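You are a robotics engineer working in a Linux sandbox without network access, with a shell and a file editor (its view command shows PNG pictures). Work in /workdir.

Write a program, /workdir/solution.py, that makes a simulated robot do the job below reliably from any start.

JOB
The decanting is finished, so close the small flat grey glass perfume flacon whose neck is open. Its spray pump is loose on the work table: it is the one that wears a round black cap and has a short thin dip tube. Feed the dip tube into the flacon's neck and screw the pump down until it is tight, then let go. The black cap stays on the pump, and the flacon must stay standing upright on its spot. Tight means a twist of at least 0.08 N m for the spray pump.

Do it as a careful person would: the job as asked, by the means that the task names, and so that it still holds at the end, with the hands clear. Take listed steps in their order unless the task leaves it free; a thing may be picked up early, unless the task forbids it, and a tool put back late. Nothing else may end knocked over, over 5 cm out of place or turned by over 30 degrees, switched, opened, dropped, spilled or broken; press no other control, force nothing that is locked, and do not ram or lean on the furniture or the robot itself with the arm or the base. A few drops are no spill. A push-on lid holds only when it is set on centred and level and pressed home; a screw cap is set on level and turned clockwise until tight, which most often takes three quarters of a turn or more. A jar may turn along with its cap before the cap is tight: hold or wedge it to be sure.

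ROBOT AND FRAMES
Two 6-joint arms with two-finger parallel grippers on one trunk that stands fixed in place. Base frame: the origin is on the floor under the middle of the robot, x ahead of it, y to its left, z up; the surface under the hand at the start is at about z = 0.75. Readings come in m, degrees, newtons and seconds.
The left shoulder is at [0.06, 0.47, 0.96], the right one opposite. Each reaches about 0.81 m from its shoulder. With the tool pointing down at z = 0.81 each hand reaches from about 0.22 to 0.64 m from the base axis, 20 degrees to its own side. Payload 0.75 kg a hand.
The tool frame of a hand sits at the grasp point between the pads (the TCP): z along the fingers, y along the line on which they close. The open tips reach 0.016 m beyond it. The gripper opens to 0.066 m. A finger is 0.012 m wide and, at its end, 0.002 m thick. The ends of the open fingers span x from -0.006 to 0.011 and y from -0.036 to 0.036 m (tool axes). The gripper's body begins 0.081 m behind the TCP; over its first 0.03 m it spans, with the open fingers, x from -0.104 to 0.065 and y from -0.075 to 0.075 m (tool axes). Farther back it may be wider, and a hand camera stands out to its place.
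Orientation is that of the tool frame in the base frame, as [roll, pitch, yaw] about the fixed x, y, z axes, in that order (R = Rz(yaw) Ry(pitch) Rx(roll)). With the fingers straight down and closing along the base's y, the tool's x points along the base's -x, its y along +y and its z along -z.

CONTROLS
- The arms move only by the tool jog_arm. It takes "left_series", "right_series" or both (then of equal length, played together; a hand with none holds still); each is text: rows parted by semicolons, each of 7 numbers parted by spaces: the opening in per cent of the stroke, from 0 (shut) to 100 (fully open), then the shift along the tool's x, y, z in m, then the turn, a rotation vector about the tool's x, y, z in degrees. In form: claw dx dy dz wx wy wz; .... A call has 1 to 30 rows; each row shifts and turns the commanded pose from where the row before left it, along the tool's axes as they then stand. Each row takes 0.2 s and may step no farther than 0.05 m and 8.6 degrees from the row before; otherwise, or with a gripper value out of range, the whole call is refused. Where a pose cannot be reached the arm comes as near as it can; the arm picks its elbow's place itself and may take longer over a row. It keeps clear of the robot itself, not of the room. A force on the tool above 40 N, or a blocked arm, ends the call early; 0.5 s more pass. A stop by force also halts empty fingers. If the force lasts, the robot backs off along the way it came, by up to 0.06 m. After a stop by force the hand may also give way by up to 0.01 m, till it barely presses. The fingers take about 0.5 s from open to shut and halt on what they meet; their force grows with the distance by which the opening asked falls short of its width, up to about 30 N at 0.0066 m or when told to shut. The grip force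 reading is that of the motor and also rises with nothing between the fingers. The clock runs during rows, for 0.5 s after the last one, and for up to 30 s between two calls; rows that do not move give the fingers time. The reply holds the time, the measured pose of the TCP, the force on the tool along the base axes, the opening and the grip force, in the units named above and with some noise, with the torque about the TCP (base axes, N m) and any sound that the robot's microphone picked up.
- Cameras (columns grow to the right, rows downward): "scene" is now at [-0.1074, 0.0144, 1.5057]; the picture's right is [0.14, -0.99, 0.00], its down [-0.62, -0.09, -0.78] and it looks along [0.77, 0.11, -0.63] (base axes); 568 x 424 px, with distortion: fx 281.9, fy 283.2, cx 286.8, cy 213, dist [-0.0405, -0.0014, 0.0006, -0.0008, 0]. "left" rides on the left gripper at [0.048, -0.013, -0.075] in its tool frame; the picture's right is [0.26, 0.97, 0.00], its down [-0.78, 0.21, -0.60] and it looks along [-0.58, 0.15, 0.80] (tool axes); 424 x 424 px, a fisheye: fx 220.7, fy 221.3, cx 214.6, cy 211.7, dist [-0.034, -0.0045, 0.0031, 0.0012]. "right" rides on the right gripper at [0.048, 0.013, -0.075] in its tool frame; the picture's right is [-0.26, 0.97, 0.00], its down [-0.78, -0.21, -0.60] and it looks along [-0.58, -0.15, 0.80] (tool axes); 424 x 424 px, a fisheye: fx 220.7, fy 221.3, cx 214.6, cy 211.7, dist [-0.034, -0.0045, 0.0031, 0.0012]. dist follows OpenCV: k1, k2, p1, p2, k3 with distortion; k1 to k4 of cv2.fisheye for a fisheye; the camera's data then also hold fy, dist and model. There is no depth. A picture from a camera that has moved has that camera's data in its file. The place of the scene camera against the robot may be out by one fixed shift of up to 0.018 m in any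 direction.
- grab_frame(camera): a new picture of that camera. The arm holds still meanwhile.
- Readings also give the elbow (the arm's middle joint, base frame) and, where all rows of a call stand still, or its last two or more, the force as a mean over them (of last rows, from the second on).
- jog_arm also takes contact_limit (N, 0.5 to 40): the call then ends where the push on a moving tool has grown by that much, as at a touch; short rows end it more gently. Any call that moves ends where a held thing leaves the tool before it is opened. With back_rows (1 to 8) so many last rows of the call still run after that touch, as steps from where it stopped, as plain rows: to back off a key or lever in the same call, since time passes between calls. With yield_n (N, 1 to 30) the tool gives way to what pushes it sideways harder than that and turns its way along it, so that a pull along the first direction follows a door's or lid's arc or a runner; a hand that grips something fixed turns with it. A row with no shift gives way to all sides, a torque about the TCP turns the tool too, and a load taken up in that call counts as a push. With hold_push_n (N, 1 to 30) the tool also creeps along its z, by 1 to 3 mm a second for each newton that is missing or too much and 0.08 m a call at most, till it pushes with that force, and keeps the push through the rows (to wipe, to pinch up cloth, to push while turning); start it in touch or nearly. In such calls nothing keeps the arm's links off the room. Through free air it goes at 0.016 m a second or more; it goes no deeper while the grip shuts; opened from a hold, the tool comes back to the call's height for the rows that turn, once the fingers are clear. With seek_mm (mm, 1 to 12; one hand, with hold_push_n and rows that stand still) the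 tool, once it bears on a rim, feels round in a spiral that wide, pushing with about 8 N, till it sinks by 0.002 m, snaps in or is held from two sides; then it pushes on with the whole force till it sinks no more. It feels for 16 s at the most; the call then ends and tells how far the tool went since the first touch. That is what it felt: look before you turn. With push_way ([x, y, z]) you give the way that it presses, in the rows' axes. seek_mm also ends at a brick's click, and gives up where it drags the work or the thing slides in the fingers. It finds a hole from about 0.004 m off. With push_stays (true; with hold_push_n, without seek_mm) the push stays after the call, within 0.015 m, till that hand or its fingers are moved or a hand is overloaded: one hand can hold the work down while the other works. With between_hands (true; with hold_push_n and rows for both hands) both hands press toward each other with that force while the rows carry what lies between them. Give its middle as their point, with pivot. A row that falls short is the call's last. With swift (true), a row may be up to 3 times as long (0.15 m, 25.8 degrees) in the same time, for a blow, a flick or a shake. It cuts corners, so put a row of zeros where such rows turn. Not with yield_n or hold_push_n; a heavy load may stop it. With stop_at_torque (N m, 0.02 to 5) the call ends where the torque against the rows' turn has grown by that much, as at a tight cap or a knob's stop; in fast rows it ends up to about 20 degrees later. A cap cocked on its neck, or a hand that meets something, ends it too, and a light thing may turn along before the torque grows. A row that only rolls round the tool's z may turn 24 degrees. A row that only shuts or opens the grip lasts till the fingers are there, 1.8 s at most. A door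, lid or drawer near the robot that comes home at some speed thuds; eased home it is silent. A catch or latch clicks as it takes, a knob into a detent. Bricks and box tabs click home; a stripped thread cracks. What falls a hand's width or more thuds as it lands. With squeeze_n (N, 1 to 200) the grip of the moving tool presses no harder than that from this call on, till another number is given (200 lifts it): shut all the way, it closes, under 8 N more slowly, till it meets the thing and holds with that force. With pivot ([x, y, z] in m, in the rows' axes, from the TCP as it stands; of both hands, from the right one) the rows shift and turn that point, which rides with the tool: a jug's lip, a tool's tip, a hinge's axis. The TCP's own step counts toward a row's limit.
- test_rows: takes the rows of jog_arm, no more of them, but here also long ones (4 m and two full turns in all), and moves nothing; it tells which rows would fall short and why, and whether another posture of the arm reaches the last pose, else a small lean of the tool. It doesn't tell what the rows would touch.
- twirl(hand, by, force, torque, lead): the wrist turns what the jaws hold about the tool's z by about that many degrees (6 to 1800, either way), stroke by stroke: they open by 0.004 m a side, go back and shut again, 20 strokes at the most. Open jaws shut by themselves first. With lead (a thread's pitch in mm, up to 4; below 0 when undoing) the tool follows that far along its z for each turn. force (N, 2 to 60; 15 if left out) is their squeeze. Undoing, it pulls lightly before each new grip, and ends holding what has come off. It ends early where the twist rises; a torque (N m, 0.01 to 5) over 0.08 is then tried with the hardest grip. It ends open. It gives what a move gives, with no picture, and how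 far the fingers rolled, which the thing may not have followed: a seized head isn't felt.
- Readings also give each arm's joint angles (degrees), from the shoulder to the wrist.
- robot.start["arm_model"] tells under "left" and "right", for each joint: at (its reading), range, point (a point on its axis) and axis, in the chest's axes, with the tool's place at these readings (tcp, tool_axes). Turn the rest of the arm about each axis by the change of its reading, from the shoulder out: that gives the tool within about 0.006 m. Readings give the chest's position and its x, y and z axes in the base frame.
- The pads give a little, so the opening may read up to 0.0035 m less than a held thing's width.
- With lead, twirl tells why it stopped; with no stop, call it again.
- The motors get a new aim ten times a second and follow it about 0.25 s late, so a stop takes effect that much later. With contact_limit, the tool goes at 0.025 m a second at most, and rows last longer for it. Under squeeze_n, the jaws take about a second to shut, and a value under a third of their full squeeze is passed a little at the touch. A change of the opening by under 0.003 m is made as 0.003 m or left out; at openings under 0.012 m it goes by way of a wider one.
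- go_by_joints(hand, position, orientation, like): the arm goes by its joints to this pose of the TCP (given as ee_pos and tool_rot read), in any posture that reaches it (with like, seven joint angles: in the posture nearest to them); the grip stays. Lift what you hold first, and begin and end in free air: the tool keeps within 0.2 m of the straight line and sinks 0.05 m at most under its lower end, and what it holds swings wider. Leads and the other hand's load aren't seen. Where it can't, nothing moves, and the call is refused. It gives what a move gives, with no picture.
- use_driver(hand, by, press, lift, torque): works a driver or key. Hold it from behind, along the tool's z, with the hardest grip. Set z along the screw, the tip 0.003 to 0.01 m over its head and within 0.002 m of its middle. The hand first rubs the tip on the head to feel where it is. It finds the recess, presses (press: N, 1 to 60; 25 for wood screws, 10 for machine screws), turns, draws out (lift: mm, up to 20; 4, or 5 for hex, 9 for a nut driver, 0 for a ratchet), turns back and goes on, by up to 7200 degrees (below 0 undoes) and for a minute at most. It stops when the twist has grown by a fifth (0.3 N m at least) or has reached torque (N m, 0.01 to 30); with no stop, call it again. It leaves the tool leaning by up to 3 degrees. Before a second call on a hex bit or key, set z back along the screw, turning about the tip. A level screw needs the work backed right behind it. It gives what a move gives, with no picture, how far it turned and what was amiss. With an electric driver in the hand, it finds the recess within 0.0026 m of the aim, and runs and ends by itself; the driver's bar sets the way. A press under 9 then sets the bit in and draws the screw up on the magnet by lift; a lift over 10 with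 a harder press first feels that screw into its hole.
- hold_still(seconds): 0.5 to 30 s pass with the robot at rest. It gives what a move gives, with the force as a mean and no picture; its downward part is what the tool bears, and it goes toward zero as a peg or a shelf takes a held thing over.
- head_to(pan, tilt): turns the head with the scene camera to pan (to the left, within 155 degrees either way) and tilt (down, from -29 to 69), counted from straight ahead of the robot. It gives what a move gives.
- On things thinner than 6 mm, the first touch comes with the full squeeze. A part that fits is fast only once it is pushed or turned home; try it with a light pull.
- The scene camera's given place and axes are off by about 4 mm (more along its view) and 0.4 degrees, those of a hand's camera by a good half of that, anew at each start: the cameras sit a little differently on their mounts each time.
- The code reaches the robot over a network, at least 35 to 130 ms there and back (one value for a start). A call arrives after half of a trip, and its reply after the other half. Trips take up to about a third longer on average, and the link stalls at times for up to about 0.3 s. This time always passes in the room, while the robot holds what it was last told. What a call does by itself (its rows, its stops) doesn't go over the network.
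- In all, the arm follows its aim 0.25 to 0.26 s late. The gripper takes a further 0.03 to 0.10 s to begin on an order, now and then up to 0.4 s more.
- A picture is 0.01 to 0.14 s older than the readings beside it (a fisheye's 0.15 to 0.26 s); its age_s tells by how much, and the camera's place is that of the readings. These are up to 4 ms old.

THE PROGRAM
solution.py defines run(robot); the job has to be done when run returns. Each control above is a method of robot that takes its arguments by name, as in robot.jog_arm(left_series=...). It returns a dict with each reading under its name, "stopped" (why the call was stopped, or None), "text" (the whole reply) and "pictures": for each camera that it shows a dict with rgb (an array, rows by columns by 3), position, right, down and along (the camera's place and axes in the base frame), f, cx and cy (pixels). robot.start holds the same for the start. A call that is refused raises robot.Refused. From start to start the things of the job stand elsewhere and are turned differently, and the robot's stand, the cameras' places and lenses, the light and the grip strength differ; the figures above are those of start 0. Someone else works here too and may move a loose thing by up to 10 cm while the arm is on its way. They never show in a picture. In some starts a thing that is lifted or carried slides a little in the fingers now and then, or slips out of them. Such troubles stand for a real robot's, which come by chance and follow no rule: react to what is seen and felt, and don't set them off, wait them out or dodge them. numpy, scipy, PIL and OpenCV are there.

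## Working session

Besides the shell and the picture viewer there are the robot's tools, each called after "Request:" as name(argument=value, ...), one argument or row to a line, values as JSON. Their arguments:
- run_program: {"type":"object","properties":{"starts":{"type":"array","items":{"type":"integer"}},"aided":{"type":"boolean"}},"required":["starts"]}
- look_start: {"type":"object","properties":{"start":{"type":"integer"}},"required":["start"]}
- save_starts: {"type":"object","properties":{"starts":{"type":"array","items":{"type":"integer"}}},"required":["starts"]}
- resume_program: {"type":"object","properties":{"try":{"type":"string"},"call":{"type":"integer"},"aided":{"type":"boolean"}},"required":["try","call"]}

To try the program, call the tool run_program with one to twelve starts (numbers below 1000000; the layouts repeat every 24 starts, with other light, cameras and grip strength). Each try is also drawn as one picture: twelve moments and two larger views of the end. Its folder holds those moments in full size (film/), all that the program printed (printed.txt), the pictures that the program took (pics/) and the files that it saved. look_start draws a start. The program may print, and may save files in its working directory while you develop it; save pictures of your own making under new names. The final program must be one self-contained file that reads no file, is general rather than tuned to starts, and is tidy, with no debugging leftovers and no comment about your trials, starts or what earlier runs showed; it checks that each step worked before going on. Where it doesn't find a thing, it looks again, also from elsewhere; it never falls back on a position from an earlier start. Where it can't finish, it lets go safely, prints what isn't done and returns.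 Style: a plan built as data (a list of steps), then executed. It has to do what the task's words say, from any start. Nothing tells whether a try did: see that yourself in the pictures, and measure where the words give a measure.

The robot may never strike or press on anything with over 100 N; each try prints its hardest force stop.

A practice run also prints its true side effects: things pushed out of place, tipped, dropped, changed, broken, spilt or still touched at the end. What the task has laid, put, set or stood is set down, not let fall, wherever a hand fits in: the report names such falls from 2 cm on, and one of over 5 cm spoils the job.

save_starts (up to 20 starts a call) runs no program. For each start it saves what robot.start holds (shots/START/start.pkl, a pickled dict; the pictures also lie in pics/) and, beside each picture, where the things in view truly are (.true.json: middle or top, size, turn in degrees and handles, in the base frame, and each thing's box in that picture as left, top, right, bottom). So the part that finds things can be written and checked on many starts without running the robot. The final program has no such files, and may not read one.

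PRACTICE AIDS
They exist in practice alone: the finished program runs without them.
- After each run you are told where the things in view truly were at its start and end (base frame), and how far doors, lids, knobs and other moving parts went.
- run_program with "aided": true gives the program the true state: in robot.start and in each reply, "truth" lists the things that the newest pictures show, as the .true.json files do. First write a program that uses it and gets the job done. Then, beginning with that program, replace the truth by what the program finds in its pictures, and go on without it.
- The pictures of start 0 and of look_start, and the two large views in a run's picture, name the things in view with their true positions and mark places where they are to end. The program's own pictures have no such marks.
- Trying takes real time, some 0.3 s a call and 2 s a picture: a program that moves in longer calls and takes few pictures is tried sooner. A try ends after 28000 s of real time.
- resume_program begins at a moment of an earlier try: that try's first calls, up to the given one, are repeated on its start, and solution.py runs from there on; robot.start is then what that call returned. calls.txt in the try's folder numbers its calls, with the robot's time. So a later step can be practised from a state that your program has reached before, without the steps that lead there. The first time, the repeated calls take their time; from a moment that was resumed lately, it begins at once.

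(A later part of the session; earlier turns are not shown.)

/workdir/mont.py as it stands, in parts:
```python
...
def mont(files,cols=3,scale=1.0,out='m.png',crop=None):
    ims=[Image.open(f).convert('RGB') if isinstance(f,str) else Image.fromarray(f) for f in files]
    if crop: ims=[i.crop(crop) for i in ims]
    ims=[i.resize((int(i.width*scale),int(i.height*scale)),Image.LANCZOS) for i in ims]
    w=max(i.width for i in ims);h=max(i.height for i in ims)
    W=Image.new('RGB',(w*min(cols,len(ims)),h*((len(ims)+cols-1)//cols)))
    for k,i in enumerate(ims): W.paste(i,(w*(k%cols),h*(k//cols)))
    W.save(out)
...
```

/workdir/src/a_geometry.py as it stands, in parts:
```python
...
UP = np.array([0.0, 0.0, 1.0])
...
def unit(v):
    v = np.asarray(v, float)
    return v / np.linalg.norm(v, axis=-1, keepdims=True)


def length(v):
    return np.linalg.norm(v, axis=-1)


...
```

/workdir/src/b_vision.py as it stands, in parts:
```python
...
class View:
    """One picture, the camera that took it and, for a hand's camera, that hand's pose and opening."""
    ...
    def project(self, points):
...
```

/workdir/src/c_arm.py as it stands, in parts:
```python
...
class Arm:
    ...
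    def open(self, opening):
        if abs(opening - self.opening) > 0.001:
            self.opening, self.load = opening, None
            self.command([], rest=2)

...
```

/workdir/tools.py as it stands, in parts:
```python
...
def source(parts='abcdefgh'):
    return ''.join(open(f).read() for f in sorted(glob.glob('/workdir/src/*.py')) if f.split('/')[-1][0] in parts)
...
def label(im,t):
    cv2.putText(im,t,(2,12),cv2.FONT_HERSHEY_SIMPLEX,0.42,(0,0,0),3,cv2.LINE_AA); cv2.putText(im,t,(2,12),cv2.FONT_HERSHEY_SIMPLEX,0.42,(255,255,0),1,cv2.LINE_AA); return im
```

```bash
cd /workdir && sed -n 1,300p src/e_job.py
```

```text
# ---------------------------------------------------------------- the job

WORK_CENTRE, WORK_HALF = np.array([0.42, 0.0, TABLE]), (0.23, 0.32)
COMB = list(product((0.34, 0.49), (0.0, 0.17, -0.17)))
MIDWAY = np.array([0.33, 0.0, TABLE])   # both arms reach here
AROUND = np.arange(0, 360, 10)
FEED_GRIP = (FEED_SLANT, 180, 0)
STAND_OFF = 0.05                        # from this far back the feeding hand sees the whole flacon
PUMP_SEEN, FLACON_SEEN = 0.55, 0.45     # the least scores that confirm a thing where it is expected
PUMP_SURE, FLACON_SURE = 0.7, 0.35      # and those that count anywhere
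CAP_SEEN = 0.55
SCREW_OPENING = 0.046
THREAD = 450                            # degrees that surely take the pump to the end of its thread
TIGHT_TWIST = 0.1                       # N m
RUN_PUSH, PROOF_PUSH = 18, 13           # N; even under the lesser push the flacon takes over 0.1 N m to turn
PROOF_TURN, FOLLOWED = 42, 9            # degrees of a proving stroke, and of a flacon that has plainly turned along

# What has become of the pump.
LOST, AWKWARD, CARRIED, HANDY = "not found", "lying awkwardly", "being moved", "lying within reach"
HELD, ON_NECK, TIGHT, DONE = "in the hand", "loose on the neck", "tight but unchecked", "done"


class Job:
    def __init__(self, robot):
        self.link = Link(robot)
        self.arms = [Arm(self.link, side) for side in ("left", "right")]
        self.views = [View(robot.start["pictures"]["scene"])]
        self.table = Table(self.views[0])
        self.surveys = 0
        self.state = LOST
        self.pump = None                # where it lies
        self.arm = self.grip = None     # the arm that works it, and how that took it from the table
        self.feeds = []                 # the azimuths from which feeding has been tried
        self.feeds_in_grip = 0          # and how often since the pump was last picked up
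        self.watched = None             # the flacon and the held pump as the other hand's camera sees them
        self.stroke = None
        self.turned = 0.0               # degrees by which the pump has been screwed down

    def other(self, arm):
        return self.arms[arm is self.arms[0]]

    @property
    def mouth(self):
        return np.r_[self.table.flacon.place[:2], TABLE + FLACON_HEIGHT]

    @property
    def cap(self):
        """The cap on the neck, where the last picture put it."""
        place, axes, score = self.table.flacon
        return Sight(place + SEATED * axes[:, 2], axes, score)

    @property
    def yaw(self):
        return azimuth(self.table.flacon.axes[:, 0])

    # ---- moving about

    def travel(self, arm, place, axes):
        goal = arm.linkage.joints(place, axes)
        if arm.linkage.slack(goal) < -9:
            raise Setback(f"the {arm.side} arm cannot reach there")
        arm.follow(route(self.table, arm, self.other(arm), goal), pace=0.7 if arm.load else 1.0)

    def park(self, arm):
        toward = 25 * arm.linkage.sign
        place = arm.linkage.shoulder + 0.25 * heading(toward) + 0.07 * UP
        if length(place - arm.place) > 0.03:
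            self.travel(arm, place, leaning(toward, 0))

    def park_both(self):
        for arm in sorted(self.arms, key=lambda arm: -arm.place[2]):
            self.park(arm)

    def backdrop_cost(self, target, sights):
        """How poorly a thing would stand out from what lies behind it along these lines of sight."""
        behind = target + sights * ((target[2] - TABLE) / np.maximum(-sights[..., 2:], 0.01))
        return dazzle(sights) + np.minimum(shortfall(self.table.room(behind), 0.03, 0.025), 3)

    def look_at(self, target, distance, slope):
        """A picture of a target, taken by an empty hand from about this distance and elevation."""
        options = []
        for arm in self.arms:
            places, axes, sights = viewpoints(arm, target)
            costs = (self.table.cost(arm, places, axes, FULL_OPENING) + self.backdrop_cost(target, sights)
                     + ((length(sights) - distance) / 0.03) ** 2 + ((elevation(sights) - slope) / 12) ** 2
                     + shortfall(places[:, 2], TABLE + 0.11, 0.005)
                     + np.abs(arm.linkage.joints(places, axes) - arm.joints).max(1) / 100)
            best = np.argmin(costs)
            options.append((np.inf if arm.load else costs[best], arm, places[best], axes[best]))
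        _, arm, place, axes = options[cheapest([option[0] for option in options], "look at the table")[0]]
        self.park(self.other(arm))
        arm.open(FULL_OPENING)
        self.travel(arm, place, axes)
        return arm.view()

    # ---- finding the things

    def find_flacon(self):
        self.park_both()
        self.link.call("head_to", pan=(0, 10, -10)[self.surveys % 3], tilt=52)
        self.surveys += 1
        self.views = [self.link.view("scene")]
        self.table.chart(self.views[0])
        self.table.flacon = self.locate(search_flacon, FLACON_SURE, "the flacon")

    def inspect_neck(self):
        """Once feeding has been tried, the pump may stand on the neck or have fallen off it."""
        if not (self.feeds and self.capped(self.look_at(self.mouth, 0.16, 55), 0.03)):
            self.state = LOST
        elif self.state == LOST:
            self.state = ON_NECK

    def find_pump(self):
        if self.feeds and self.capped(self.views[-1], 0.01):
            self.state = ON_NECK
        else:
            self.pump = self.locate(search_pump, PUMP_SURE, "the pump")
            self.judge_lie()

    def locate(self, search, sure, name):
        """Follow the head camera's leads, and then comb the table, until a hand's picture shows the thing."""
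        def best_in(view):
            below = np.r_[view.eye[:2], TABLE]
            return ranked(sight for sight in search(view, below, 1.2 * (view.eye[2] - TABLE))
                          if elevation(sight.place - view.eye) > 38 and self.table.room(sight.place) > -0.015)[0]

        leads = [lead.place for lead in search(self.views[0], WORK_CENTRE, WORK_HALF)[:3] if lead.score > 0.15]
        best = ranked(map(best_in, self.views[1:]))[0]
        for lead in leads + COMB:
            if best.score > sure:
                break
            self.views.append(self.look_at(np.r_[lead[:2], TABLE + 0.02], 0.2, 70))
            best = best_in(self.views[-1])
        if best.score <= sure:
            raise Setback(f"{name} is not to be seen on the table")
        return best

    def sight_pump(self, view):
        """Find the lying pump in a close picture, near where it was or farther off."""
        for half in (0.05, 0.14):
            self.pump = ranked([search_pump(view, self.pump.place, half)[0], self.pump._replace(score=PUMP_SURE)])[0]
            if self.pump.score > PUMP_SURE:
                return self.follow_pump(view, 0.003)
        raise Setback("the pump is not where it was seen")

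    def follow_pump(self, view, doubt):
        self.pump = refine(pump_score, view, self.pump, doubt, 0, spin=3, depth=doubt)
        if self.pump.score < PUMP_SEEN:
            raise Setback("the pump is no longer under the hand")

    def sight_flacon(self, view):
        """The flacon in a close picture, near where it was."""
        sight = seek(flacon_score, view, Sight(self.mouth, about("z", self.yaw), 0), 0.025)
        if sight.score < FLACON_SEEN:
            raise Setback("the flacon is not where it was seen")
        return sight

    def capped(self, view, reach, tilt=np.eye(3), lean=3):
        """Whether a close picture shows the cap standing on the flacon; if so, the flacon's place is renewed."""
        guess = Sight(self.table.flacon.place, tilt @ about("z", self.yaw), 0)
        flacon = seek(closed_score, view, guess, reach, spin=20)
        flacon = flacon._replace(axes=tilt @ about("z", azimuth(flacon.axes[:, 0])))
        flacon = refine(closed_score, view, flacon, 0.0015, lean, spin=3, depth=0.005, pitch=lean)
        cap, body = (mark(score, view, *flacon[:2]) for score in (capped_score, flacon_score))
        if cap > CAP_SEEN and body > 0.6 * FLACON_SEEN:
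            self.table.flacon = flacon
        return self.table.flacon is flacon

    # ---- picking up and laying down

    def lying(self):
        """The lying pump's place and the azimuth of its tube."""
        return self.pump.place, azimuth(self.pump.axes[:, 2])

    def grip_cost(self, arm, cap, tube, slant, spin, roll):
        level = cap * [1, 1, 0] + (TABLE + CAP_RADIUS) * UP
        return self.table.cost(arm, *grip_pose(level, tube, slant, spin, roll), PICK_OPENING, HOVER) + (roll / 10) ** 2

    def feed_costs(self, arm, towards):
        """How awkward it is to feed the tube with the fingers pointing to these azimuths."""
        near = feed_pose(self.mouth, towards, SEATED)
        far = feed_pose(self.mouth - STAND_OFF * heading(towards), towards, TUBE_END + 0.025)
        return (np.maximum(self.table.cost(arm, *near, 0, 0.07, flacon=False), self.table.cost(arm, *far, 0, flacon=False))
                + self.backdrop_cost(self.mouth, heading(towards) - 0.6 * UP))

    def plan_feed_grip(self):
        """The arm and grip that take the pump as it lies so that it can be stood upright over the neck."""
        costs = [self.grip_cost(arm, *self.lying(), *FEED_GRIP) + self.feed_costs(arm, AROUND).min()
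                 for arm in self.arms]
        return min(costs), self.arms[np.argmin(costs)], FEED_GRIP

    def staging_spots(self):
        """Places and azimuths at which the pump would lie well for the feeding grip, with their costs."""
        x, y, tubes = choices(np.arange(0.27, 0.48, 0.03), np.arange(-0.24, 0.25, 0.03), range(0, 360, 15))
        spots = np.column_stack([x, y, np.full_like(x, TABLE + CAP_RADIUS)])
        costs = np.min([np.maximum(*(self.grip_cost(arm, spots, tubes + off, *FEED_GRIP) for off in (-10, 10)))
                        + self.feed_costs(arm, AROUND).min() for arm in self.arms], 0)
        costs = np.minimum(costs, 25 + 100 * length(spots - MIDWAY))
        for point in (spots, spots + TUBE_END * heading(tubes), spots - 0.1 * heading(tubes)):
            costs += shortfall(self.table.from_flacon(point), 0.07, 0.02)
        costs += shortfall(self.table.room(spots), 0.07, 0.02) + length(spots - self.pump.place) / 0.3
        few = np.argsort(costs)[:600]
        return spots[few], tubes[few], costs[few]

    def plan_carry(self):
        """The arm and grip that can take the pump as it lies and lay it on a good staging spot."""
        spots, tubes, costs = self.staging_spots()
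        grips = choices(range(-50, 41, 5), (0, 180), (-16, -8, 0, 8, 16))
        plans = []
        for arm in self.arms:
            picks = self.grip_cost(arm, *self.lying(), *grips) + (grips[0] / 30) ** 2
            for k in np.argsort(picks)[:12]:
                onward = (costs + self.grip_cost(arm, spots, tubes, *grips[:, k])).min()
                plans.append((picks[k] + onward, arm, tuple(grips[:, k])))
        return min(plans, key=lambda plan: plan[0])

    def hover_over_pump(self, planner):
        """Hover over the pump and plan anew by what the hand sees, until the plan holds; gives its arm and grip."""
        plan = planner()
        for _ in range(4):
            cost, arm, grip = plan
            cheapest([cost], "take the pump")
            self.park(self.other(arm))
            arm.open(FULL_OPENING)
            cap, tube = self.lying()
            place, axes = grip_pose(cap, tube, *grip)
            self.travel(arm, np.r_[place[:2], TABLE + 0.018 + HOVER], axes)
            view = arm.view()
            self.sight_pump(view)
            flacon = search_flacon(view, self.pump.place, 0.12)[0]
            if flacon.score > FLACON_SURE:
                self.table.flacon = flacon
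            plan = planner()
            near = length((self.pump.place - cap)[:2]) < 0.03 and abs(wrap(self.lying()[1] - tube)) < 20
            if near and self.grip_cost(arm, *self.lying(), *grip) < min(cost, plan[0]) + 3:
                return arm, grip
        raise Setback("the hand does not come to rest over the pump")

    def pick_up(self, planner, state):
        """Go down round the cap until the fingertips touch the table, grip it and lift it."""
        arm, grip = self.arm, self.grip = self.hover_over_pump(planner)
        arm.open(PICK_OPENING)
        for height, within, doubt in ((0.06, None, None), (0.028, 0.002, 0.004), (0.011, 0.001, 0.002)):
            place, axes = grip_pose(*self.lying(), *grip)
            arm.move(place + height * UP, axes, within)
            if doubt:
                self.follow_pump(arm.view(), doubt)
        place, axes = grip_pose(*self.lying(), *grip)
        arm.move(place + 0.007 * UP, axes)
        arm.lower(0.014)
        arm.relax()
        self.follow_pump(arm.view(), 0.0015)
        load = arm.in_tool(self.pump)
        arm.shut(25)
        if not arm.holds_cap():
            raise Setback("the fingers missed the cap")
        arm.load = Sight(load.place * [1, 0, 1], frame(load.axes[:, 2] * [1, 0, 1], np.array([0, 1.0, 0])), 0)
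        self.state = state
        arm.move(arm.place + HOVER * UP)
        arm.load = arm.in_tool(self.see_load(arm, arm.view()))
        if arm.load.score < PUMP_SEEN:
            raise Setback("the pump is not to be seen in the fingers")

    def see_load(self, arm, view, shown=TUBE_END):
        """The pump in the fingers, as it sat there before unless it has plainly shifted."""
        if not arm.holds_cap():
            raise Setback("the pump has slipped out of the fingers")
        score, before = partial(pump_score, shown=shown), arm.in_base(arm.load)
        same, shifted = refine(score, view, before, 0.0005, 0.5, 0.5), refine(score, view, before, 0.003, 3, 3)
        return shifted if shifted.score > same.score + 0.1 else same

    def lay_down(self):
        """Set the held pump down where it will lie well for the feeding grip."""
        arm, (spots, tubes, costs) = self.arm, self.staging_spots()
        best = cheapest(costs + self.grip_cost(arm, spots, tubes, *self.grip), "lay the pump down")
        spot, axes = spots[best], grip_pose(spots[best], tubes[best], *self.grip)[1]
        self.park(self.other(arm))
        self.travel(arm, spot - axes @ arm.load.place + HOVER * UP, axes)
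        arm.load = arm.in_tool(self.see_load(arm, arm.view()))
        arm.move(spot - axes @ arm.load.place + 0.012 * UP, axes)
        if not arm.lower(0.035, 0.0025):
            raise Setback("the table does not take the pump")
        arm.relax()
        self.pump, self.state = arm.in_base(arm.load), LOST
        arm.open(2 * CAP_RADIUS + 0.006)
        arm.open(PICK_OPENING)
        arm.move(arm.place + HOVER * UP)
        self.sight_pump(arm.view())
        self.judge_lie()

    def judge_lie(self):
        self.state = HANDY if self.plan_feed_grip()[0] < 8 else AWKWARD

    def take_to_move(self):
        self.pick_up(self.plan_carry, CARRIED)

    def take_to_feed(self):
        self.feeds_in_grip = 0
```

```bash
cd /workdir && sed -n 300,540p src/e_job.py; cat src/h_plan.py
```

```text
        self.feeds_in_grip = 0
        self.pick_up(self.plan_feed_grip, HELD)

    # ---- feeding the tube into the neck

    def plan_feed(self):
        """The azimuth to which the feeder's fingers point, and a pose from which the other hand looks across them."""
        arm, watcher, mouth = self.arm, self.other(self.arm), self.mouth
        places, axes, sights = viewpoints(watcher, mouth)
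        views = (self.table.cost(watcher, places, axes, FULL_OPENING) + self.backdrop_cost(mouth + 0.015 * UP, sights)
                 + (length(sights) / 0.12) ** 2 + ((elevation(sights) - 30) / 10) ** 2)
        few = np.argsort(views)[:200]
        cover = balls(watcher, watcher.linkage.joints(places[few], axes[few]), FULL_OPENING)
        lines = mouth - sights[few, None] * np.linspace(0.3, 1, 8)[:, None], np.full(8, 0.012)
        costs = self.feed_costs(arm, AROUND)[:, None] + views[few]
        for row, toward in zip(costs, AROUND):
            row += ((1 - np.abs(np.sin(np.radians(azimuth(sights[few]) - toward)))) / 0.15) ** 2
            own = [balls(arm, arm.linkage.joints(*feed_pose(mouth - back * heading(toward), toward, height)), 0)
                   for back, height in ((0, SEATED), (0, 0.05), (0, 0.08), (STAND_OFF, 0.07))]
            gap = np.min([gap_between(cover, each) for each in own], 0)
            row += np.where(gap > 0.015, shortfall(gap, 0.04, 0.01), np.inf)
            row += shortfall(gap_between(lines, own[1]), 0.005, 0.005)
            row += sum(shortfall(abs(wrap(toward - tried)), 30, 10) for tried in self.feeds)
        i, k = cheapest(costs, "feed the tube and watch it")
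        self.feeds.append(AROUND[i])
        return AROUND[i], places[few[k]], axes[few[k]]

    def come_over_neck(self):
        """Hold the pump upright over the flacon, with the other hand's camera looking on."""
        arm, watcher = self.arm, self.other(self.arm)
        self.feeds_in_grip += 1
        toward, *watching = self.plan_feed()
        axes = feed_pose(self.mouth, toward, 0)[1]
        axes = righting(axes @ arm.load.axes[:, 2]) @ axes
        self.park(watcher)
        watcher.open(FULL_OPENING)
        self.travel(arm, self.mouth + (TUBE_END + 0.025) * UP - STAND_OFF * heading(toward) - axes @ arm.load.place, axes)
        self.travel(watcher, *watching)
        watched, flacon = (self.sight_flacon(hand.view()) for hand in (watcher, arm))
        arm.move(flacon.place + (TUBE_END + 0.018) * UP - axes @ arm.load.place, axes, 0.002)
        self.table.flacon = refine(flacon_score, arm.view(), flacon, 0.004, 1.5, spin=2, depth=0.003)
        shifted = arm.in_base(arm.load).place + watched.place - self.table.flacon.place
        pump = seek(pump_score, watcher.view(), arm.in_base(arm.load)._replace(place=shifted), 0.015, 13)
        self.watched = watched, arm.in_tool(pump)

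    def sight_mouth(self, shown):
        """The way from the cap to the mouth and the tube's direction, by the pictures of both hands.

        Each camera tells well how the neck lies to the side of the tube, and little else."""
        arm, view = self.arm, self.arm.view()
        self.table.flacon = refine(flacon_score, view, self.table.flacon, 0.002, 0.5, spin=1)
        sightings = [(view.eye, self.see_load(arm, view, shown), self.table.flacon)]
        view, (flacon, load) = self.other(arm).view(), self.watched
        flacon = refine(flacon_score, view, flacon, 0.001, 0.3, spin=1)
        pump = refine(partial(pump_score, shown=shown), view, arm.in_base(load), 0.002, 2 if shown == TUBE_END else 0.5)
        sightings.append((view.eye, pump, flacon))
        self.watched = flacon, arm.in_tool(pump)
        if min(flacon.score, self.table.flacon.score) < 0.6 * FLACON_SEEN or pump.score < PUMP_SEEN:
            raise Setback("the neck or the tube is out of sight")
        axes = arm.in_base(arm.load).axes
        ways, ups = [], [(np.eye(3) / 6 ** 2, UP @ axes)]
        for eye, pump, flacon in sightings:
            basis = pump.axes.T @ frame(flacon.place - eye, pump.axes[:, 2])
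            ways.append((basis / np.square([0.0003, 0.003, 0.02]) @ basis.T, (flacon.place - pump.place) @ pump.axes))
            ups.append((np.outer(basis[:, 0], basis[:, 0]) / 1.5 ** 2, flacon.axes[:, 2] @ pump.axes))
        way, up = (np.linalg.solve(sum(w for w, _ in pairs), sum(w @ v for w, v in pairs)) for pairs in (ways, ups))
        axes = righting(-axes @ unit(up)) @ axes
        return axes @ way, axes[:, 2]

    def aim_tube(self):
        """Stand the pump upright with the tip of its tube just over the mouth."""
        arm = self.arm
        for attempt in range(7):
            way, tube = self.sight_mouth(TUBE_END)
            miss, lean = length((way - TUBE_END * tube)[:2]), np.degrees(length(tube[:2]))
            if miss < 0.003 and lean < 2 + attempt / 2 and -way[2] < TUBE_END + 0.012:
                return
            axes, tube = (righting(tube) @ arm.axes, -UP) if lean > 2 else (arm.axes, tube)
            over = way + (0.007 + min(miss, 0.008) / 3) * UP - TUBE_END * tube
            arm.move(arm.in_base(arm.load).place + over - axes @ arm.load.place, axes, 0.001)
        raise Setback("the tube's tip does not settle over the mouth")

    def enter(self, end, shown, clearance, depth, tries):
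        """Lower the part of the pump that ends at `end` this deep into the mouth.

        Each time that it lands on the rim, the odds of where the mouth truly is are revised."""
        arm, spots = self.arm, offsets(0.003 + clearance, 0.4 * clearance) @ np.eye(3)[:2]
        odds = 1 / (1 + (length(spots) / 0.0018) ** 2) ** 2

        def fits(spot):
            return np.exp(-(length((spots - spot)[..., :2]) / clearance) ** 2)

        for attempt in range(tries):
            if attempt % 5 == 0:
                way, tube = self.sight_mouth(shown)
                rim, axes = arm.place + way - end * tube, arm.axes
                if length((rim - arm.place)[:2]) > 0.007:
                    raise Setback("the tube is not in line with the neck")
            arm.move(rim + spots[np.argmax(fits(spots[:, None]) @ odds)] + 0.004 * UP, axes, 0.001)
            if not arm.lower(arm.place[2] - rim[2] + depth):
                return
            odds *= 1 - 0.9 * fits(arm.place - rim)
            arm.move(np.r_[arm.place[:2], max(rim[2], arm.place[2]) + 0.005], axes)
        raise Setback("the pump does not go down into the neck")

    def feed_tube(self):
        self.enter(TUBE_END, TUBE_END, 0.0025, 0.014, 6)

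    def sink_housing(self):
        for _ in range(2):
            self.enter(HOUSING_END, 0.033, 0.001, 0.007, 25)
            if self.arm.lower(0.018) and -self.sight_mouth(0)[0][2] < (SEATED + HOUSING_END) / 2 + 0.002:
                return
            self.arm.move(self.arm.place + 0.008 * UP)
        raise Setback("the neck does not take the pump")

    def leave_pump(self):
        arm = self.arm
        arm.relax()
        self.table.flacon = self.table.flacon._replace(place=self.mouth)
        self.state, self.turned = ON_NECK, 0.0
        arm.open(2 * CAP_RADIUS + 0.004)
        arm.open(0.044)
        arm.move(arm.place + 0.06 * UP - 0.02 * arm.axes[:, 2])

    # ---- screwing the pump down

    def plan_stroke(self):
        """The arm and the long, upright clockwise stroke round the cap that suit best."""
        plans = []
        for arm, lean, spin in product(self.arms, range(0, 41, 4), (0, 180)):
            axes = leaning(np.arange(0, 360, 5), lean, spin)
            places = screw_place(self.mouth + SEATED * UP, axes)
            costs = self.table.cost(arm, places, axes, SCREW_OPENING, 0.01, flacon=False)
            joints = arm.linkage.joints(places, axes)
            costs[np.abs(joints - np.roll(joints, 1, 0)).max(1) > 20] = np.inf
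            for span in (150, 120, 90, 70):
                along = np.array([np.roll(costs, k) for k in range(span // 5 + 1)])
                worst = 4 * along.max(0) + np.abs(np.roll(joints[:, 5], span // 10)) / 500
                plans.append((worst.min() + lean / 8 + (150 - span) / 40, arm, Stroke(axes[np.argmin(worst)], span)))
        return plans[cheapest([plan[0] for plan in plans], "turn the cap")[0]][1:]

    def sight_cap(self, reach, lean=3):
        view = self.arm.view()
        if not self.capped(view, reach, self.stroke.tilt, lean):
            raise Setback("the cap is not to be seen on the flacon")
        return view

    def learn_stroke(self):
        """Bring the open fingers round the cap and see, at three places of the stroke, how the hand must stand."""
        arm, stroke = self.arm, self.stroke = self.plan_stroke()
        self.park(self.other(arm))
        arm.open(FULL_OPENING)
        axes = stroke.axes(0.5)
        self.travel(arm, screw_place(self.mouth + SEATED * UP, axes) - 0.07 * axes[:, 2], axes)
        for reach, back in ((0.03, 0.03), (0.008, 0.005)):
            self.sight_cap(reach)
            arm.move(screw_place(self.cap.place, axes) - back * axes[:, 2], axes, 0.002)
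        for share in (0.5, 1.0, 0.0):
            axes = stroke.axes(share)
            arm.move(screw_place(self.cap.place, axes) + 0.003 * UP, axes, 0.002, pace=1.0)
            stroke.learn(share, self.sight_cap(0.012).eye, self.cap)
        self.come_round()

    def come_round(self):
        """Bring the open fingers to the beginning of the stroke; gives the angle by which the flacon has turned."""
        arm, yaw = self.arm, self.yaw
        arm.open(SCREW_OPENING)
        place, axes = self.stroke.pose(0.0)
        arm.move(place + 0.002 * UP, axes, pace=1.0)
        self.sight_cap(0.012, lean=0.7)
        self.stroke.shift(self.cap.place)
        return wrap(yaw - self.yaw, 180)

    def twist(self, degrees, push, pace):
        """Grip the cap, bear down on it, turn it and let go; returns whether the twist rose to that of a tight pump."""
        arm, stroke = self.arm, self.stroke
        arm.move(*stroke.pose(0.0), within=0.001)
        arm.relax()
        arm.shut(30)
        if not arm.holds_cap():
            raise Setback("the fingers missed the cap")
        stopped = (arm.bear_along([], push) or
                   arm.bear_along(stroke.path(arm, degrees), push, pace, rest=0, swift=True, stop_at_torque=TIGHT_TWIST))
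        if stopped and "torque" not in stopped:
            raise Setback(f"the stroke was stopped: {stopped}")
        self.turned += stroke.share(arm) * stroke.span
        arm.relax()
        arm.open(SCREW_OPENING)
        arm.move(arm.place + 0.006 * UP)
        return bool(stopped)

    def run_down(self):
        """Turn the pump to the end of its thread, pressing the flacon onto the table so that it stays."""
        for _ in range(12):
            if self.turned > THREAD - 10:
                return
            felt = self.twist(np.clip(THREAD - self.turned, PROOF_TURN, self.stroke.span), RUN_PUSH, 1.8)
            self.turned -= max(self.come_round() - 4, 0)
            if felt and self.turned > 270:
                return
        raise Setback("the pump does not run down its thread")

    def prove_tight(self):
        """Short strokes, until the wrist feels the twist or the pressed-down flacon is forced to turn along."""
        followed = 0
        for _ in range(8):
            felt = self.twist(PROOF_TURN, PROOF_PUSH, 1.8)
            followed = max(followed, 0) + self.come_round()
            if felt or followed > FOLLOWED:
                self.state = TIGHT
                return
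        raise Setback("the pump does not come tight")

    def check_closed(self):
        if not self.capped(self.look_at(self.mouth, 0.16, 55), 0.03):
            raise Setback("the cap is not to be seen on the flacon")
        self.park_both()
        self.state = DONE

    # ---- after a setback

    def back_off(self):
        """Let go of a pump that stands on the neck, and raise both hands."""
        for arm in self.arms:
            if arm.load and not arm.holds_cap():
                arm.load, self.state = None, LOST
            if not arm.load and arm.opening < PICK_OPENING:
                arm.relax()
                arm.open(PICK_OPENING)
            if arm.place[2] < TABLE + 0.13:
                arm.move(np.r_[arm.place[:2], TABLE + 0.135])
        if self.state in (AWKWARD, HANDY):
            self.state = LOST
        if self.state == HELD and self.feeds_in_grip >= 2:
            self.state = CARRIED


# ---------------------------------------------------------------- the plan

Step = namedtuple("Step", "aim action when")

PLAN = [
    Step("raise the hands", Job.back_off, {LOST, AWKWARD, CARRIED, HANDY, HELD, ON_NECK, TIGHT}),
    Step("look at the neck", Job.inspect_neck, {LOST, ON_NECK, TIGHT}),
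    Step("find the flacon", Job.find_flacon, {LOST, CARRIED, HELD}),
    Step("find the pump", Job.find_pump, {LOST}),
    Step("take the pump to move it", Job.take_to_move, {AWKWARD}),
    Step("lay the pump within reach", Job.lay_down, {CARRIED}),
    Step("take the pump to feed it", Job.take_to_feed, {HANDY}),
    Step("hold the pump over the neck", Job.come_over_neck, {HELD}),
    Step("aim the tube at the mouth", Job.aim_tube, {HELD}),
    Step("feed the tube into the neck", Job.feed_tube, {HELD}),
    Step("sink the pump onto the neck", Job.sink_housing, {HELD}),
    Step("leave the pump on the neck", Job.leave_pump, {HELD}),
    Step("bring the fingers round the cap", Job.learn_stroke, {ON_NECK}),
    Step("screw the pump down", Job.run_down, {ON_NECK}),
    Step("tighten the pump", Job.prove_tight, {ON_NECK}),
    Step("let go", Job.back_off, {TIGHT}),
    Step("look at the closed flacon", Job.check_closed, {TIGHT}),
]
RETREAT = [
    PLAN[0],
    Step("put the pump down", Job.lay_down, {CARRIED, HELD}),
    Step("take the hands away", Job.park_both, {LOST, AWKWARD, HANDY, ON_NECK, TIGHT}),
]
ROUNDS = 10


def execute(job, steps):
    """Do those of the steps that the state of the job calls for, up to the first setback."""
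    try:
        for step in steps:
            if job.state in step.when:
                print(step.aim)
                step.action(job)
    except Setback as setback:
        print("setback:", setback)


def run(robot):
    job = Job(robot)
    for _ in range(ROUNDS):
        execute(job, PLAN)
        if job.state == DONE:
            print("done: the pump is tight on the flacon")
            return
    execute(job, RETREAT)
    print(f"not done: the pump is {job.state}")
```

```bash
cd /workdir && cat dev/aid.py dev/collect.py tools.py t_sum.py t_g.sh t_last.py t_fits.py build.sh
```

```text
# ======== development wrapper
import pickle, traceback, sys
np.set_printoptions(precision=4, suppress=True, linewidth=170)
LOG = []; STATE = {'n': 0, 'truth': {}, 'time': 0}
NAMES = {'small perfume flacon': 'F', 'round flacon cap': 'C', 'spray pump': 'P'}
def _mm(v): return np.round(np.asarray(v) * 1000, 1)
_call = Link.call
def call(self, control, **a):
    r = _call(self, control, **a); STATE['n'] += 1; STATE['time'] = self.readings.get('time')
    T = {}
    for t in r.get('truth') or []:
        if t['name'] in NAMES:
            k = NAMES[t['name']]
            if k == 'P':
                c = [x for x in r['truth'] if x['name'] == 'round flacon cap']
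                if not c or length(np.array(c[0]['centre']) - t['centre']) > 0.035: continue
            T[k] = (np.array(t['centre']), t['yaw'], t['tilt'])
    if control == 'grab_frame':
        STATE['truth'] = T
        for p in r['pictures'].values(): p['n'] = STATE['n']; p['cam'] = a['camera']; p['truth'] = T; p['boxes'] = {NAMES[t['name']]: t.get('box') for t in r.get('truth') or [] if NAMES.get(t['name']) in T and length(np.array(t['centre']) - T[NAMES[t['name']]][0]) < 1e-6}
        print('  [%d t=%.0f] %s' % (STATE['n'], STATE['time'], a['camera']), ' '.join('%s%s y%.0f t%.0f' % (k, _mm(v[0]).astype(int), v[1], v[2]) for k, v in sorted(T.items())))
    elif r.get('stopped') or r.get('sound'): print('  [%d] stop' % STATE['n'], r.get('stopped'), r.get('sound'))
    return r
Link.call = call
def _kind(score): return 'flacon' if score is flacon_score else 'closed' if score is closed_score else 'pump'
_refine = refine
def refine(score, view, guess, *a, **k):
    s = _refine(score, view, guess, *a, **k); kind = _kind(score); T = view.picture.get('truth', {})
    t = T.get('F' if kind != 'pump' else 'C'); e = _mm(s.place - t[0] - (0.026 * UP if kind != 'pump' else 0)) if t else None
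    if not STATE.get('seek'): print('      %s %.2f moved %s err %s ax %s' % (kind, s.score, _mm(s.place - guess.place), e, s.axes[:, 2].round(2)), 'yaw %.0f' % wrap(azimuth(s.axes[:, 0]) - t[1], 180) if t and kind != 'pump' else '')
    if not STATE.get('seek'): LOG.append(dict(op='refine', kind=kind, n=view.picture.get('n'), guess=tuple(guess), args=a, kw=getattr(score, 'keywords', {}), out=tuple(s), step=STATE.get('step')))
    return s
_seek = seek
def seek(score, view, guess, *a, **k):
    STATE['seek'] = True; s = _seek(score, view, guess, *a, **k); STATE['seek'] = False; kind = _kind(score); T = view.picture.get('truth', {})
    t = T.get('F' if kind != 'pump' else 'C'); e = _mm(s.place - t[0] - (0.026 * UP if kind != 'pump' else 0)) if t else None
    print('      seek %s %.2f moved %s err %s ax %s' % (kind, s.score, _mm(s.place - guess.place), e, s.axes[:, 2].round(2)))
    LOG.append(dict(op='seek', kind=kind, n=view.picture.get('n'), guess=tuple(guess), args=a, out=tuple(s), step=STATE.get('step')))
    return s
PICS = {}
def _logged(f, kind):
    def g(view, centre, half):
        r = f(view, centre, half); s = r[0]
        print('      search %s %.2f/%.2f %s az %.0f' % (kind, s.score, r[1].score if len(r) > 1 else 0, _mm(s.place), azimuth(s.axes[:, 0 if kind == 'flacon' else 2])))
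        LOG.append(dict(op='search', kind=kind, n=view.picture.get('n'), args=(centre, half), out=tuple(s), step=STATE.get('step')))
        return r
    return g
search_pump, search_flacon = _logged(search_pump, 'pump'), _logged(search_flacon, 'flacon')
_view = View.__init__
def _init(self, picture, hand=None):
    _view(self, picture, hand); picture['hand'] = hand; PICS[picture.get('n', 0)] = picture
View.__init__ = _init
def _trace(cls, name, show):
    f = getattr(cls, name)
    def g(self, *a, **k):
        r = f(self, *a, **k); print('   ', name, show(self, r, *a)); return r
    setattr(cls, name, g)
_trace(Job, 'plan_carry', lambda s, r: (round(r[0], 1), r[1].side, [int(x) for x in r[2]]))
_trace(Job, 'plan_feed_grip', lambda s, r: (round(r[0], 1), r[1].side))
_trace(Job, 'plan_feed', lambda s, r: (r[0], r[1].round(3), r[2][:, 2].round(2), r[2][:, 0].round(2)))
_trace(Arm, 'shut', lambda s, r, f: (s.side, float(s.read('gripper_width')), s.place, s.read('ft_force')))
_sight_mouth = Job.sight_mouth
def sight_mouth(self, shown):
    n0 = len(LOG); r = _sight_mouth(self, shown)
    T = STATE['truth']; out = '    sight_mouth way %s tube %s' % (_mm(r[0]), r[1].round(3)); true = None
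    if len(T) == 3:
        true = T['F'][0] + 0.026 * UP - T['C'][0], unit(T['P'][0] - T['C'][0])
        out += ' TRUE %s %s t%s ERR %s' % (_mm(true[0]), true[1].round(2), T['C'][2], _mm(r[0] - true[0]))
    LOG.append(dict(op='mouth', n=STATE['n'], first=n0, shown=shown, out=r, true=true)); print(out)
    return (true[0], r[1]) if CHEAT and true else r
Job.sight_mouth = sight_mouth
_trace(Job, 'plan_stroke', lambda s, r: (r[0].side, r[1].span, r[1].first[:, 2].round(2), r[1].first[:, 0].round(2)))
_trace(Stroke, 'learn', lambda s, r, *a: 'lean %.1f tilt %s' % (np.degrees(s.leans[-1][1]), turn_vector(s.tilt).round(1)))
_trace(Job, 'twist', lambda s, r, *a: '%s turned %.0f %s' % (a, s.turned, r))
_trace(Job, 'come_round', lambda s, r, *a: '%.1f' % r)
_trace(Job, 'capped', lambda s, r, v, *a: '%s cap %.2f body %.2f' % (r, mark(capped_score, v, *s.table.flacon[:2]), mark(flacon_score, v, *s.table.flacon[:2])))
_trace(Arm, 'move', lambda s, r, p, *a: '%s to %s miss %s F %s call %d' % (s.side, _mm(p), _mm(s.place - p), s.read('ft_force').round(0), STATE['n']) if not STATE.get('lower') else '\b')
_lower = Arm.lower
def lower(self, *a, **k):
    STATE['lower'] = True; out = sys.stdout; sys.stdout = open('/dev/null', 'w'); z = self.place[2]
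    try: r = _lower(self, *a, **k)
    finally: STATE['lower'] = False; sys.stdout = out
    print('    lower', r, 'by %.1f' % ((z - self.place[2]) * 1e3), _mm(self.place), self.read('ft_force').round(0), 'call', STATE['n']); return r
Arm.lower = lower
def _pushy(name):
    f = getattr(Arm, name)
    def g(self, *a, **k):
        F = self.read('ft_force').round(0); z = _mm(self.place); r = f(self, *a, **k); print('   ', name, z, F, '->', _mm(self.place), self.read('ft_force').round(0), 'strain', self.strain.round(1), 'call', STATE['n'])
        if PEEK and name == 'bear_along': self.link.call('grab_frame', camera=self.side)
        return r
    setattr(Arm, name, g)
_pushy('relax'); _pushy('bear_along')
def _marked(step):
    def action(job):
        if STATE['n'] > 900: raise SystemExit('too many calls')
        STATE['step'] = step.aim; print('== call', STATE['n'], 't', STATE['time']); return step.action(job)
    return step._replace(action=action)
PLAN[:] = [_marked(s) for s in PLAN]
_run = run
def run(robot):
    out = sys.stdout; sys.stdout = open('debug.txt', 'w')
    try:
        if robot.start['time'] > 1: resume(robot)
        _run(robot)
    except BaseException: traceback.print_exc(file=sys.stdout)
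    finally:
        pickle.dump((LOG, PICS), open('log.pkl', 'wb')); sys.stdout.close(); sys.stdout = out
        print(''.join(open('debug.txt').readlines()[-1:])[:200])

def resume(robot):
    aims = {}; print(robot.start.keys())
    if 'arm_model' not in robot.start: robot.start['arm_model'] = pickle.load(open('/workdir/shots/0/start.pkl', 'rb'))['arm_model']
    for side in ('left', 'right'):
        place = np.array(robot.start[side + '_ee_pos']) + 0.02 * UP; rot = robot.start[side + '_tool_rot']
        r = robot.go_by_joints(hand=side, position=list(place), orientation=list(rot), like=list(robot.start[side + '_joint angles'])); robot.start.update(r)
        aims[side] = Linkage(robot.start, side).joints(place, Rotation.from_euler('xyz', rot, degrees=True).as_matrix())
    robot.start['pictures'] = {'scene': robot.grab_frame(camera='scene')['pictures']['scene']}
    _init = Job.__init__
    def init(self, robot):
        _init(self, robot); self.state = ON_NECK
        for arm in self.arms: arm.aim = aims[arm.side]; print(arm.side, 'strain', arm.strain)
        F = [t for t in robot.grab_frame(camera='left')['truth'] + robot.grab_frame(camera='right')['truth'] if t['name'] == 'small perfume flacon'][0]
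        self.table.flacon = Sight(np.array(F['centre']) + 0.026 * UP + [0.004, -0.004, 0], about('z', F['yaw']), 1)
        self.feeds = [0]
    Job.__init__ = init
CHEAT = False; PEEK = False


import pickle
def run(robot):
    job = Job(robot); out = []; rng = np.random.default_rng(int(abs(robot.start['left_ee_pos'][0]) * 1e4 + 1e3 * np.mean(robot.start['pictures']['scene']['rgb'])))
    job.park_both(); job.link.call('head_to', pan=0, tilt=52); r = robot.grab_frame(camera='scene'); job.table.chart(View(r['pictures']['scene']))
    F = [t for t in r['truth'] + robot.start['truth'] if t['name'] == 'small perfume flacon'][0]
    job.table.flacon = Sight(np.array(F['centre']) + 0.026 * UP, about('z', F['yaw']), 1); mouth = job.mouth
    for arm in job.arms:
        job.park(job.other(arm)); poses = []
        places, axes, sights = viewpoints(arm, mouth)
        ok = np.isfinite(job.table.cost(arm, places, axes, FULL_OPENING)) & (job.table.cost(arm, places, axes, FULL_OPENING) < 4) & (length(sights) < 0.17) & (elevation(sights) > 15) & (elevation(sights) < 62)
        idx = np.flatnonzero(ok)
        for k in rng.choice(idx, min(8, len(idx)), replace=False): poses.append(('watch', places[k], axes[k]))
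        good = AROUND[np.maximum(job.table.cost(arm, *feed_pose(mouth, AROUND, 0.03), 0, 0.05, flacon=False), 0) < 6]
        for t in rng.choice(good, min(5, len(good)), replace=False):
            back, h = [(0, 0.06), (0, 0.035), (0.05, 0.072), (0.02, 0.06)][rng.integers(4)]
            poses.append(('feed', *feed_pose(mouth - back * heading(t), t, h + (0.012 if h < 0.05 else 0))))
        poses.sort(key=lambda p: arm.linkage.joints(p[1], p[2])[3])
        for kind, place, ax in poses:
            try: job.travel(arm, place, ax)
            except Setback: continue
            r = job.link.call('grab_frame', camera=arm.side); p = r['pictures'][arm.side]
            p.update(kind=kind, cam=arm.side, hand=(arm.place, arm.axes, 0.066), things=r['truth'], joints=arm.joints); out.append(p)
    pickle.dump(out, open('views.pkl', 'wb')); print(len(out))
import json,pickle,glob,numpy as np,cv2
from PIL import Image
from mont import mont
np.set_printoptions(precision=4,suppress=True,linewidth=170)
def source(parts='abcdefgh'):
    return ''.join(open(f).read() for f in sorted(glob.glob('/workdir/src/*.py')) if f.split('/')[-1][0] in parts)
def pic(path):
    path=path.replace('.png',''); d=json.load(open(path+'.json')); d['rgb']=np.array(Image.open(path+'.png').convert('RGB')); return d
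def shot_truth(i):
    seen={}
    for c in ['scene','left','right']:
        for t in json.load(open(f'/workdir/shots/{i}/pics/000_{c}.true.json'))['things']: seen[t['name']]=t
    return seen
def drawn(ns,view,sight,kind,half=0.05,n=240,layer=None,gamma=1.0):
    "rectified crop round a sighting with the model's outline"
    unit,UP,outline=ns['unit'],ns['UP'],ns['outline']; shape=ns['BODY_SHAPE'] if kind=='flacon' else ns['CAP_SHAPE']
    place,axes=sight[0],sight[1]; P=place+axes@(shape.mean(0)+(0.016*UP if kind=='pump' else 0.008*UP))
    a=unit(P-view.eye); r=unit(np.cross(a,UP)); d=np.cross(a,r); g=np.linspace(-half,half,n)
    G=P+g[None,:,None]*r+g[:,None,None]*d; uv=view.project(G).astype(np.float32)
    if layer: im=np.repeat(np.clip(60+view.greyness(0.8,uv)*190,0,255).astype(np.uint8)[...,None],3,-1)
    else: im=(255*(cv2.remap(view.picture['rgb'],uv[...,0],uv[...,1],cv2.INTER_CUBIC)/255.)**gamma).astype(np.uint8)
    hid=~view.shows(G); im[hid&((np.indices(hid.shape).sum(0)%6)==0)]=(0,90,200)
    extra=ns['ring'](0.00525,0,12) if kind=='flacon' else np.outer([0.014,0.022,0.035,0.047],UP)
    for Q,col in [(outline(shape,(view.eye-place)@axes,40)[0],(0,255,0)),(extra,(255,0,0))]:
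        D=place+Q@axes.T-view.eye; D=D/(D@a)[:,None]*np.linalg.norm(P-view.eye)
        for x,y in zip(D@r,D@d): cv2.circle(im,(int((x+half)/2/half*(n-1)*16),int((y+half)/2/half*(n-1)*16)),14,col,-1,cv2.LINE_AA,4)
    return np.ascontiguousarray(im)
def label(im,t):
    cv2.putText(im,t,(2,12),cv2.FONT_HERSHEY_SIMPLEX,0.42,(0,0,0),3,cv2.LINE_AA); cv2.putText(im,t,(2,12),cv2.FONT_HERSHEY_SIMPLEX,0.42,(255,255,0),1,cv2.LINE_AA); return im
"summary of aided runs: t_sum.py 030 [031 ...]"
from tools import *
import sys,re
for pre in sys.argv[1:]:
  for d in sorted(glob.glob(f'runs/{pre}*'),key=lambda d:int(d.split('start')[1])):
    try: t=open(d+'/debug.txt').read()
    except: print(d,'no debug'); continue
    def F(seg,last=True):
        m=re.findall(r'F\[ *(-?\d+) +(-?\d+) +(-?\d+)\] y(-?\d+) t(\d+)',seg); return np.array(m,int) if m else np.zeros((1,5),int)
    def part(a,b=None):
        i=t.find(a); j=t.find(b,i) if b else -1
        return t[i:j if j>0 else None] if i>=0 else ''
    A=F(t); feed=F(part('hold the pump over','bring the fingers')); scr=F(part('bring the fingers'))
    mv=lambda X:'%2.0fmm %4d° t%d'%(np.hypot(*(X[-1,:2]-X[0,:2])),(X[-1,3]-X[0,3]+180)%360-180,X[:,4].max())
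    C=re.findall(r'C\[ *(-?\d+) +(-?\d+) +(-?\d+)\] y(-?\d+) t(\d+)',t)
    tw=re.findall(r'twist \(.*\) turned (\d+) (\w+)',t); ps=re.findall(r"plan_stroke \('(\w)\w+', (\d+), array\(\[.*?, .*?, +(-?[\d.]+) *\]",t)
    calls=re.findall(r'== call (\d+) t ([\d.]+)',t)[-1]
    print('%-3s L%-2d'%(d.split('start')[1],int(d.split('start')[1])%24),'OK ' if 'done: the pump is tight' in t else 'NO ',calls[0],'%.0fs'%float(calls[1]),'| all',mv(A),'| feed',mv(feed),'probes',part('feed the tube','sink the').count('lower'),part('sink the pump','leave the').count('lower'),'| screw',mv(scr),
      [(a,b,round(np.degrees(np.arccos(min(1,-float(c)))))) for a,b,c in ps],tw[-1] if tw else '',len(tw),'capz',C[-1][2] if C else '')
    for m in re.findall(r'^(setback.*|Traceback.*|\w*Error.*)$',t,re.M): print('        ',m[:130])
#!/bin/bash
# t_g.sh dir from_line to_line : condensed debug
sed -n "$2,$3p" runs/$1/debug.txt | grep -vE "^    (move|relax)|^      (pump|flacon|closed) |^==|search flacon 0.[012]" | sed -E 's/ P\[[^]]*\] y-?[0-9]+ t[0-9]+//; s/ +/ /g; s/strain.*//' | cut -c1-${4:-150}
from tools import *
import sys
ims=[]
for a in sys.argv[1:]:
    run,k=a.split(':'); L,P=pickle.load(open(glob.glob(f'runs/{run}/log.pkl')[0],'rb'))
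    ns=[int(x) for x in k.split(',')] if not k.startswith('-') else sorted(P)[int(k):]
    for n in ns: ims.append(label(P[n]['rgb'].copy(),'%s %d %s'%(run,n,P[n].get('cam'))))
mont(ims,3 if len(ims)<7 else 4,1.1 if len(ims)<7 else 0.9)
"overlay logged fits: t_fits.py run:n1,n2 ... [half]"
from tools import *
import sys
exec(source('ab'))
ims=[]; half=0.05; N=250
for a in sys.argv[1:]:
    if ':' not in a: half=float(a); continue
    run,k=a.split(':'); L,P=pickle.load(open(glob.glob(f'runs/{run}/log.pkl')[0],'rb'))
    for n in map(int,k.split(',')):
        v=View(P[n],P[n].get('hand')); E={}
        for e in L:
            if e.get('n')==n and e['op']!='mouth': E[e['kind']]=Sight(*e['out'])
        ref=E.get('flacon') or list(E.values())[0]
        Pc=ref.place-0.005*UP; al=unit(Pc-v.eye); r=unit(np.cross(al,UP)); d=np.cross(al,r); gg=np.linspace(-half,half,N)
        im=cv2.remap(v.picture['rgb'],np.float32(v.project(Pc+gg[None,:,None]*r+gg[:,None,None]*d)),None,cv2.INTER_CUBIC)
        im=np.uint8(255*(im/255.)**0.6)
        for kind,s in E.items():
            shape=BODY_SHAPE if kind=='flacon' else CAP_SHAPE
            Qs=[(outline(shape,(v.eye-s.place)@s.axes,36)[0],(0,255,0) if kind=='flacon' else (0,200,255))]
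            if kind=='flacon': Qs.append((ring(0.00525,0,10),(255,0,0)))
            if kind=='pump': Qs.append((np.outer([0.022,0.035,0.047],UP),(0,0,255)))
            for Q,col in Qs:
                D=s.place+Q@s.axes.T-v.eye; D=D/(D@al)[:,None]*length(Pc-v.eye)
                for x,y in zip(D@r,D@d): cv2.circle(im,(int((x+half)/2/half*(N-1)*16),int((y+half)/2/half*(N-1)*16)),13,col,-1,cv2.LINE_AA,4)
        ims.append(label(im,'%s %d '%(run[-2:],n)+' '.join('%s%.2f'%(k[0],s.score) for k,s in E.items())))
mont(ims,min(6,len(ims)) if len(ims)!=8 else 4,1)
#!/bin/bash
cd /workdir; cat src/*.py > solution.py
for f in "$@"; do cat dev/$f.py >> solution.py; done
python -c "import ast;ast.parse(open('solution.py').read())" && wc -l solution.py
```

```bash
cd /workdir && cat mont.py && cat > t_d.py <<'E'
from tools import *
exec(source('ab'))
def load(starts=None):
    D=[]
    for f in sorted(glob.glob('runs/03[12]_start*/views.pkl')):
        s=int(f.split('start')[1].split('/')[0])
        if starts and s not in starts: continue
        for i,p in enumerate(pickle.load(open(f,'rb'))):
            F=[t for t in p['things'] if t['name']=='small perfume flacon']
            if not F: continue
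            p['F']=F[0]; p['id']=(s,i); D.append(p)
    return D
def crop(v,Pc,half=0.05,N=200):
    al=unit(Pc-v.eye); r=unit(np.cross(al,UP)); d=np.cross(al,r); gg=np.linspace(-half,half,N)
    im=cv2.remap(v.picture['rgb'],np.float32(v.project(Pc+gg[None,:,None]*r+gg[:,None,None]*d)),None,cv2.INTER_CUBIC)
    def dots(Q,col):
        D=Q-v.eye; D=D/(D@al)[:,None]*length(Pc-v.eye)
        for x,y in zip(D@r,D@d): cv2.circle(im,(int((x+half)/2/half*(N-1)*16),int((y+half)/2/half*(N-1)*16)),12,col,-1,cv2.LINE_AA,4)
    return im,dots
if __name__=='__main__':
    D=load(); print(len(D)); print(D[0]['F']); print({k:v for k,v in D[0].items() if k not in('rgb','things','F')})
    ims=[]
    for p in D[::8][:35]:
        v=View(p,p['hand']); im,dots=crop(v,np.array(p['F']['centre']))
        ims.append(label(im,'%d.%d %s'%(*p['id'],p['kind'][0])))
    mont(ims,7,1)
E
python t_d.py
```

```text
import sys,glob
from PIL import Image
def mont(files,cols=3,scale=1.0,out='m.png',crop=None):
    ims=[Image.open(f).convert('RGB') if isinstance(f,str) else Image.fromarray(f) for f in files]
    if crop: ims=[i.crop(crop) for i in ims]
    ims=[i.resize((int(i.width*scale),int(i.height*scale)),Image.LANCZOS) for i in ims]
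    w=max(i.width for i in ims);h=max(i.height for i in ims)
    W=Image.new('RGB',(w*min(cols,len(ims)),h*((len(ims)+cols-1)//cols)))
    for k,i in enumerate(ims): W.paste(i,(w*(k%cols),h*(k//cols)))
    W.save(out)
if __name__=='__main__':
    mont(sys.argv[3:],int(sys.argv[1]),float(sys.argv[2]))
307
{'name': 'small perfume flacon', 'centre': [0.462, -0.038, 0.776], 'size': [0.054, 0.023, 0.052], 'yaw': -108.0, 'tilt': 0, 'foot_top_z': [0.75, 0.802]}
{'position': array([0.3912, 0.0641, 0.9027]), 'right': array([-0.596 , -0.7734,  0.2158]), 'down': array([-0.7819,  0.4979, -0.3752]), 'along': array([ 0.1827, -0.3924, -0.9015]), 'f': 220.7, 'cx': 214.6, 'cy': 211.7, 'fy': 221.3, 'dist': array([-0.034 , -0.0045,  0.0031,  0.0012]), 'model': 'fisheye', 'age_s': 0.226, 'kind': 'watch', 'cam': 'left', 'hand': (array([0.4114, 0.0262, 0.8243]), array([[ 0.3482, -0.7082,  0.6142],
       [-0.3568, -0.7059, -0.6119],
       [ 0.8669, -0.0061, -0.4985]]), 0.066), 'joints': array([  54.5697,   35.476 ,  109.5509, -160.6924,   25.9977,  -13.1   ]), 'id': (72, 0)}
```

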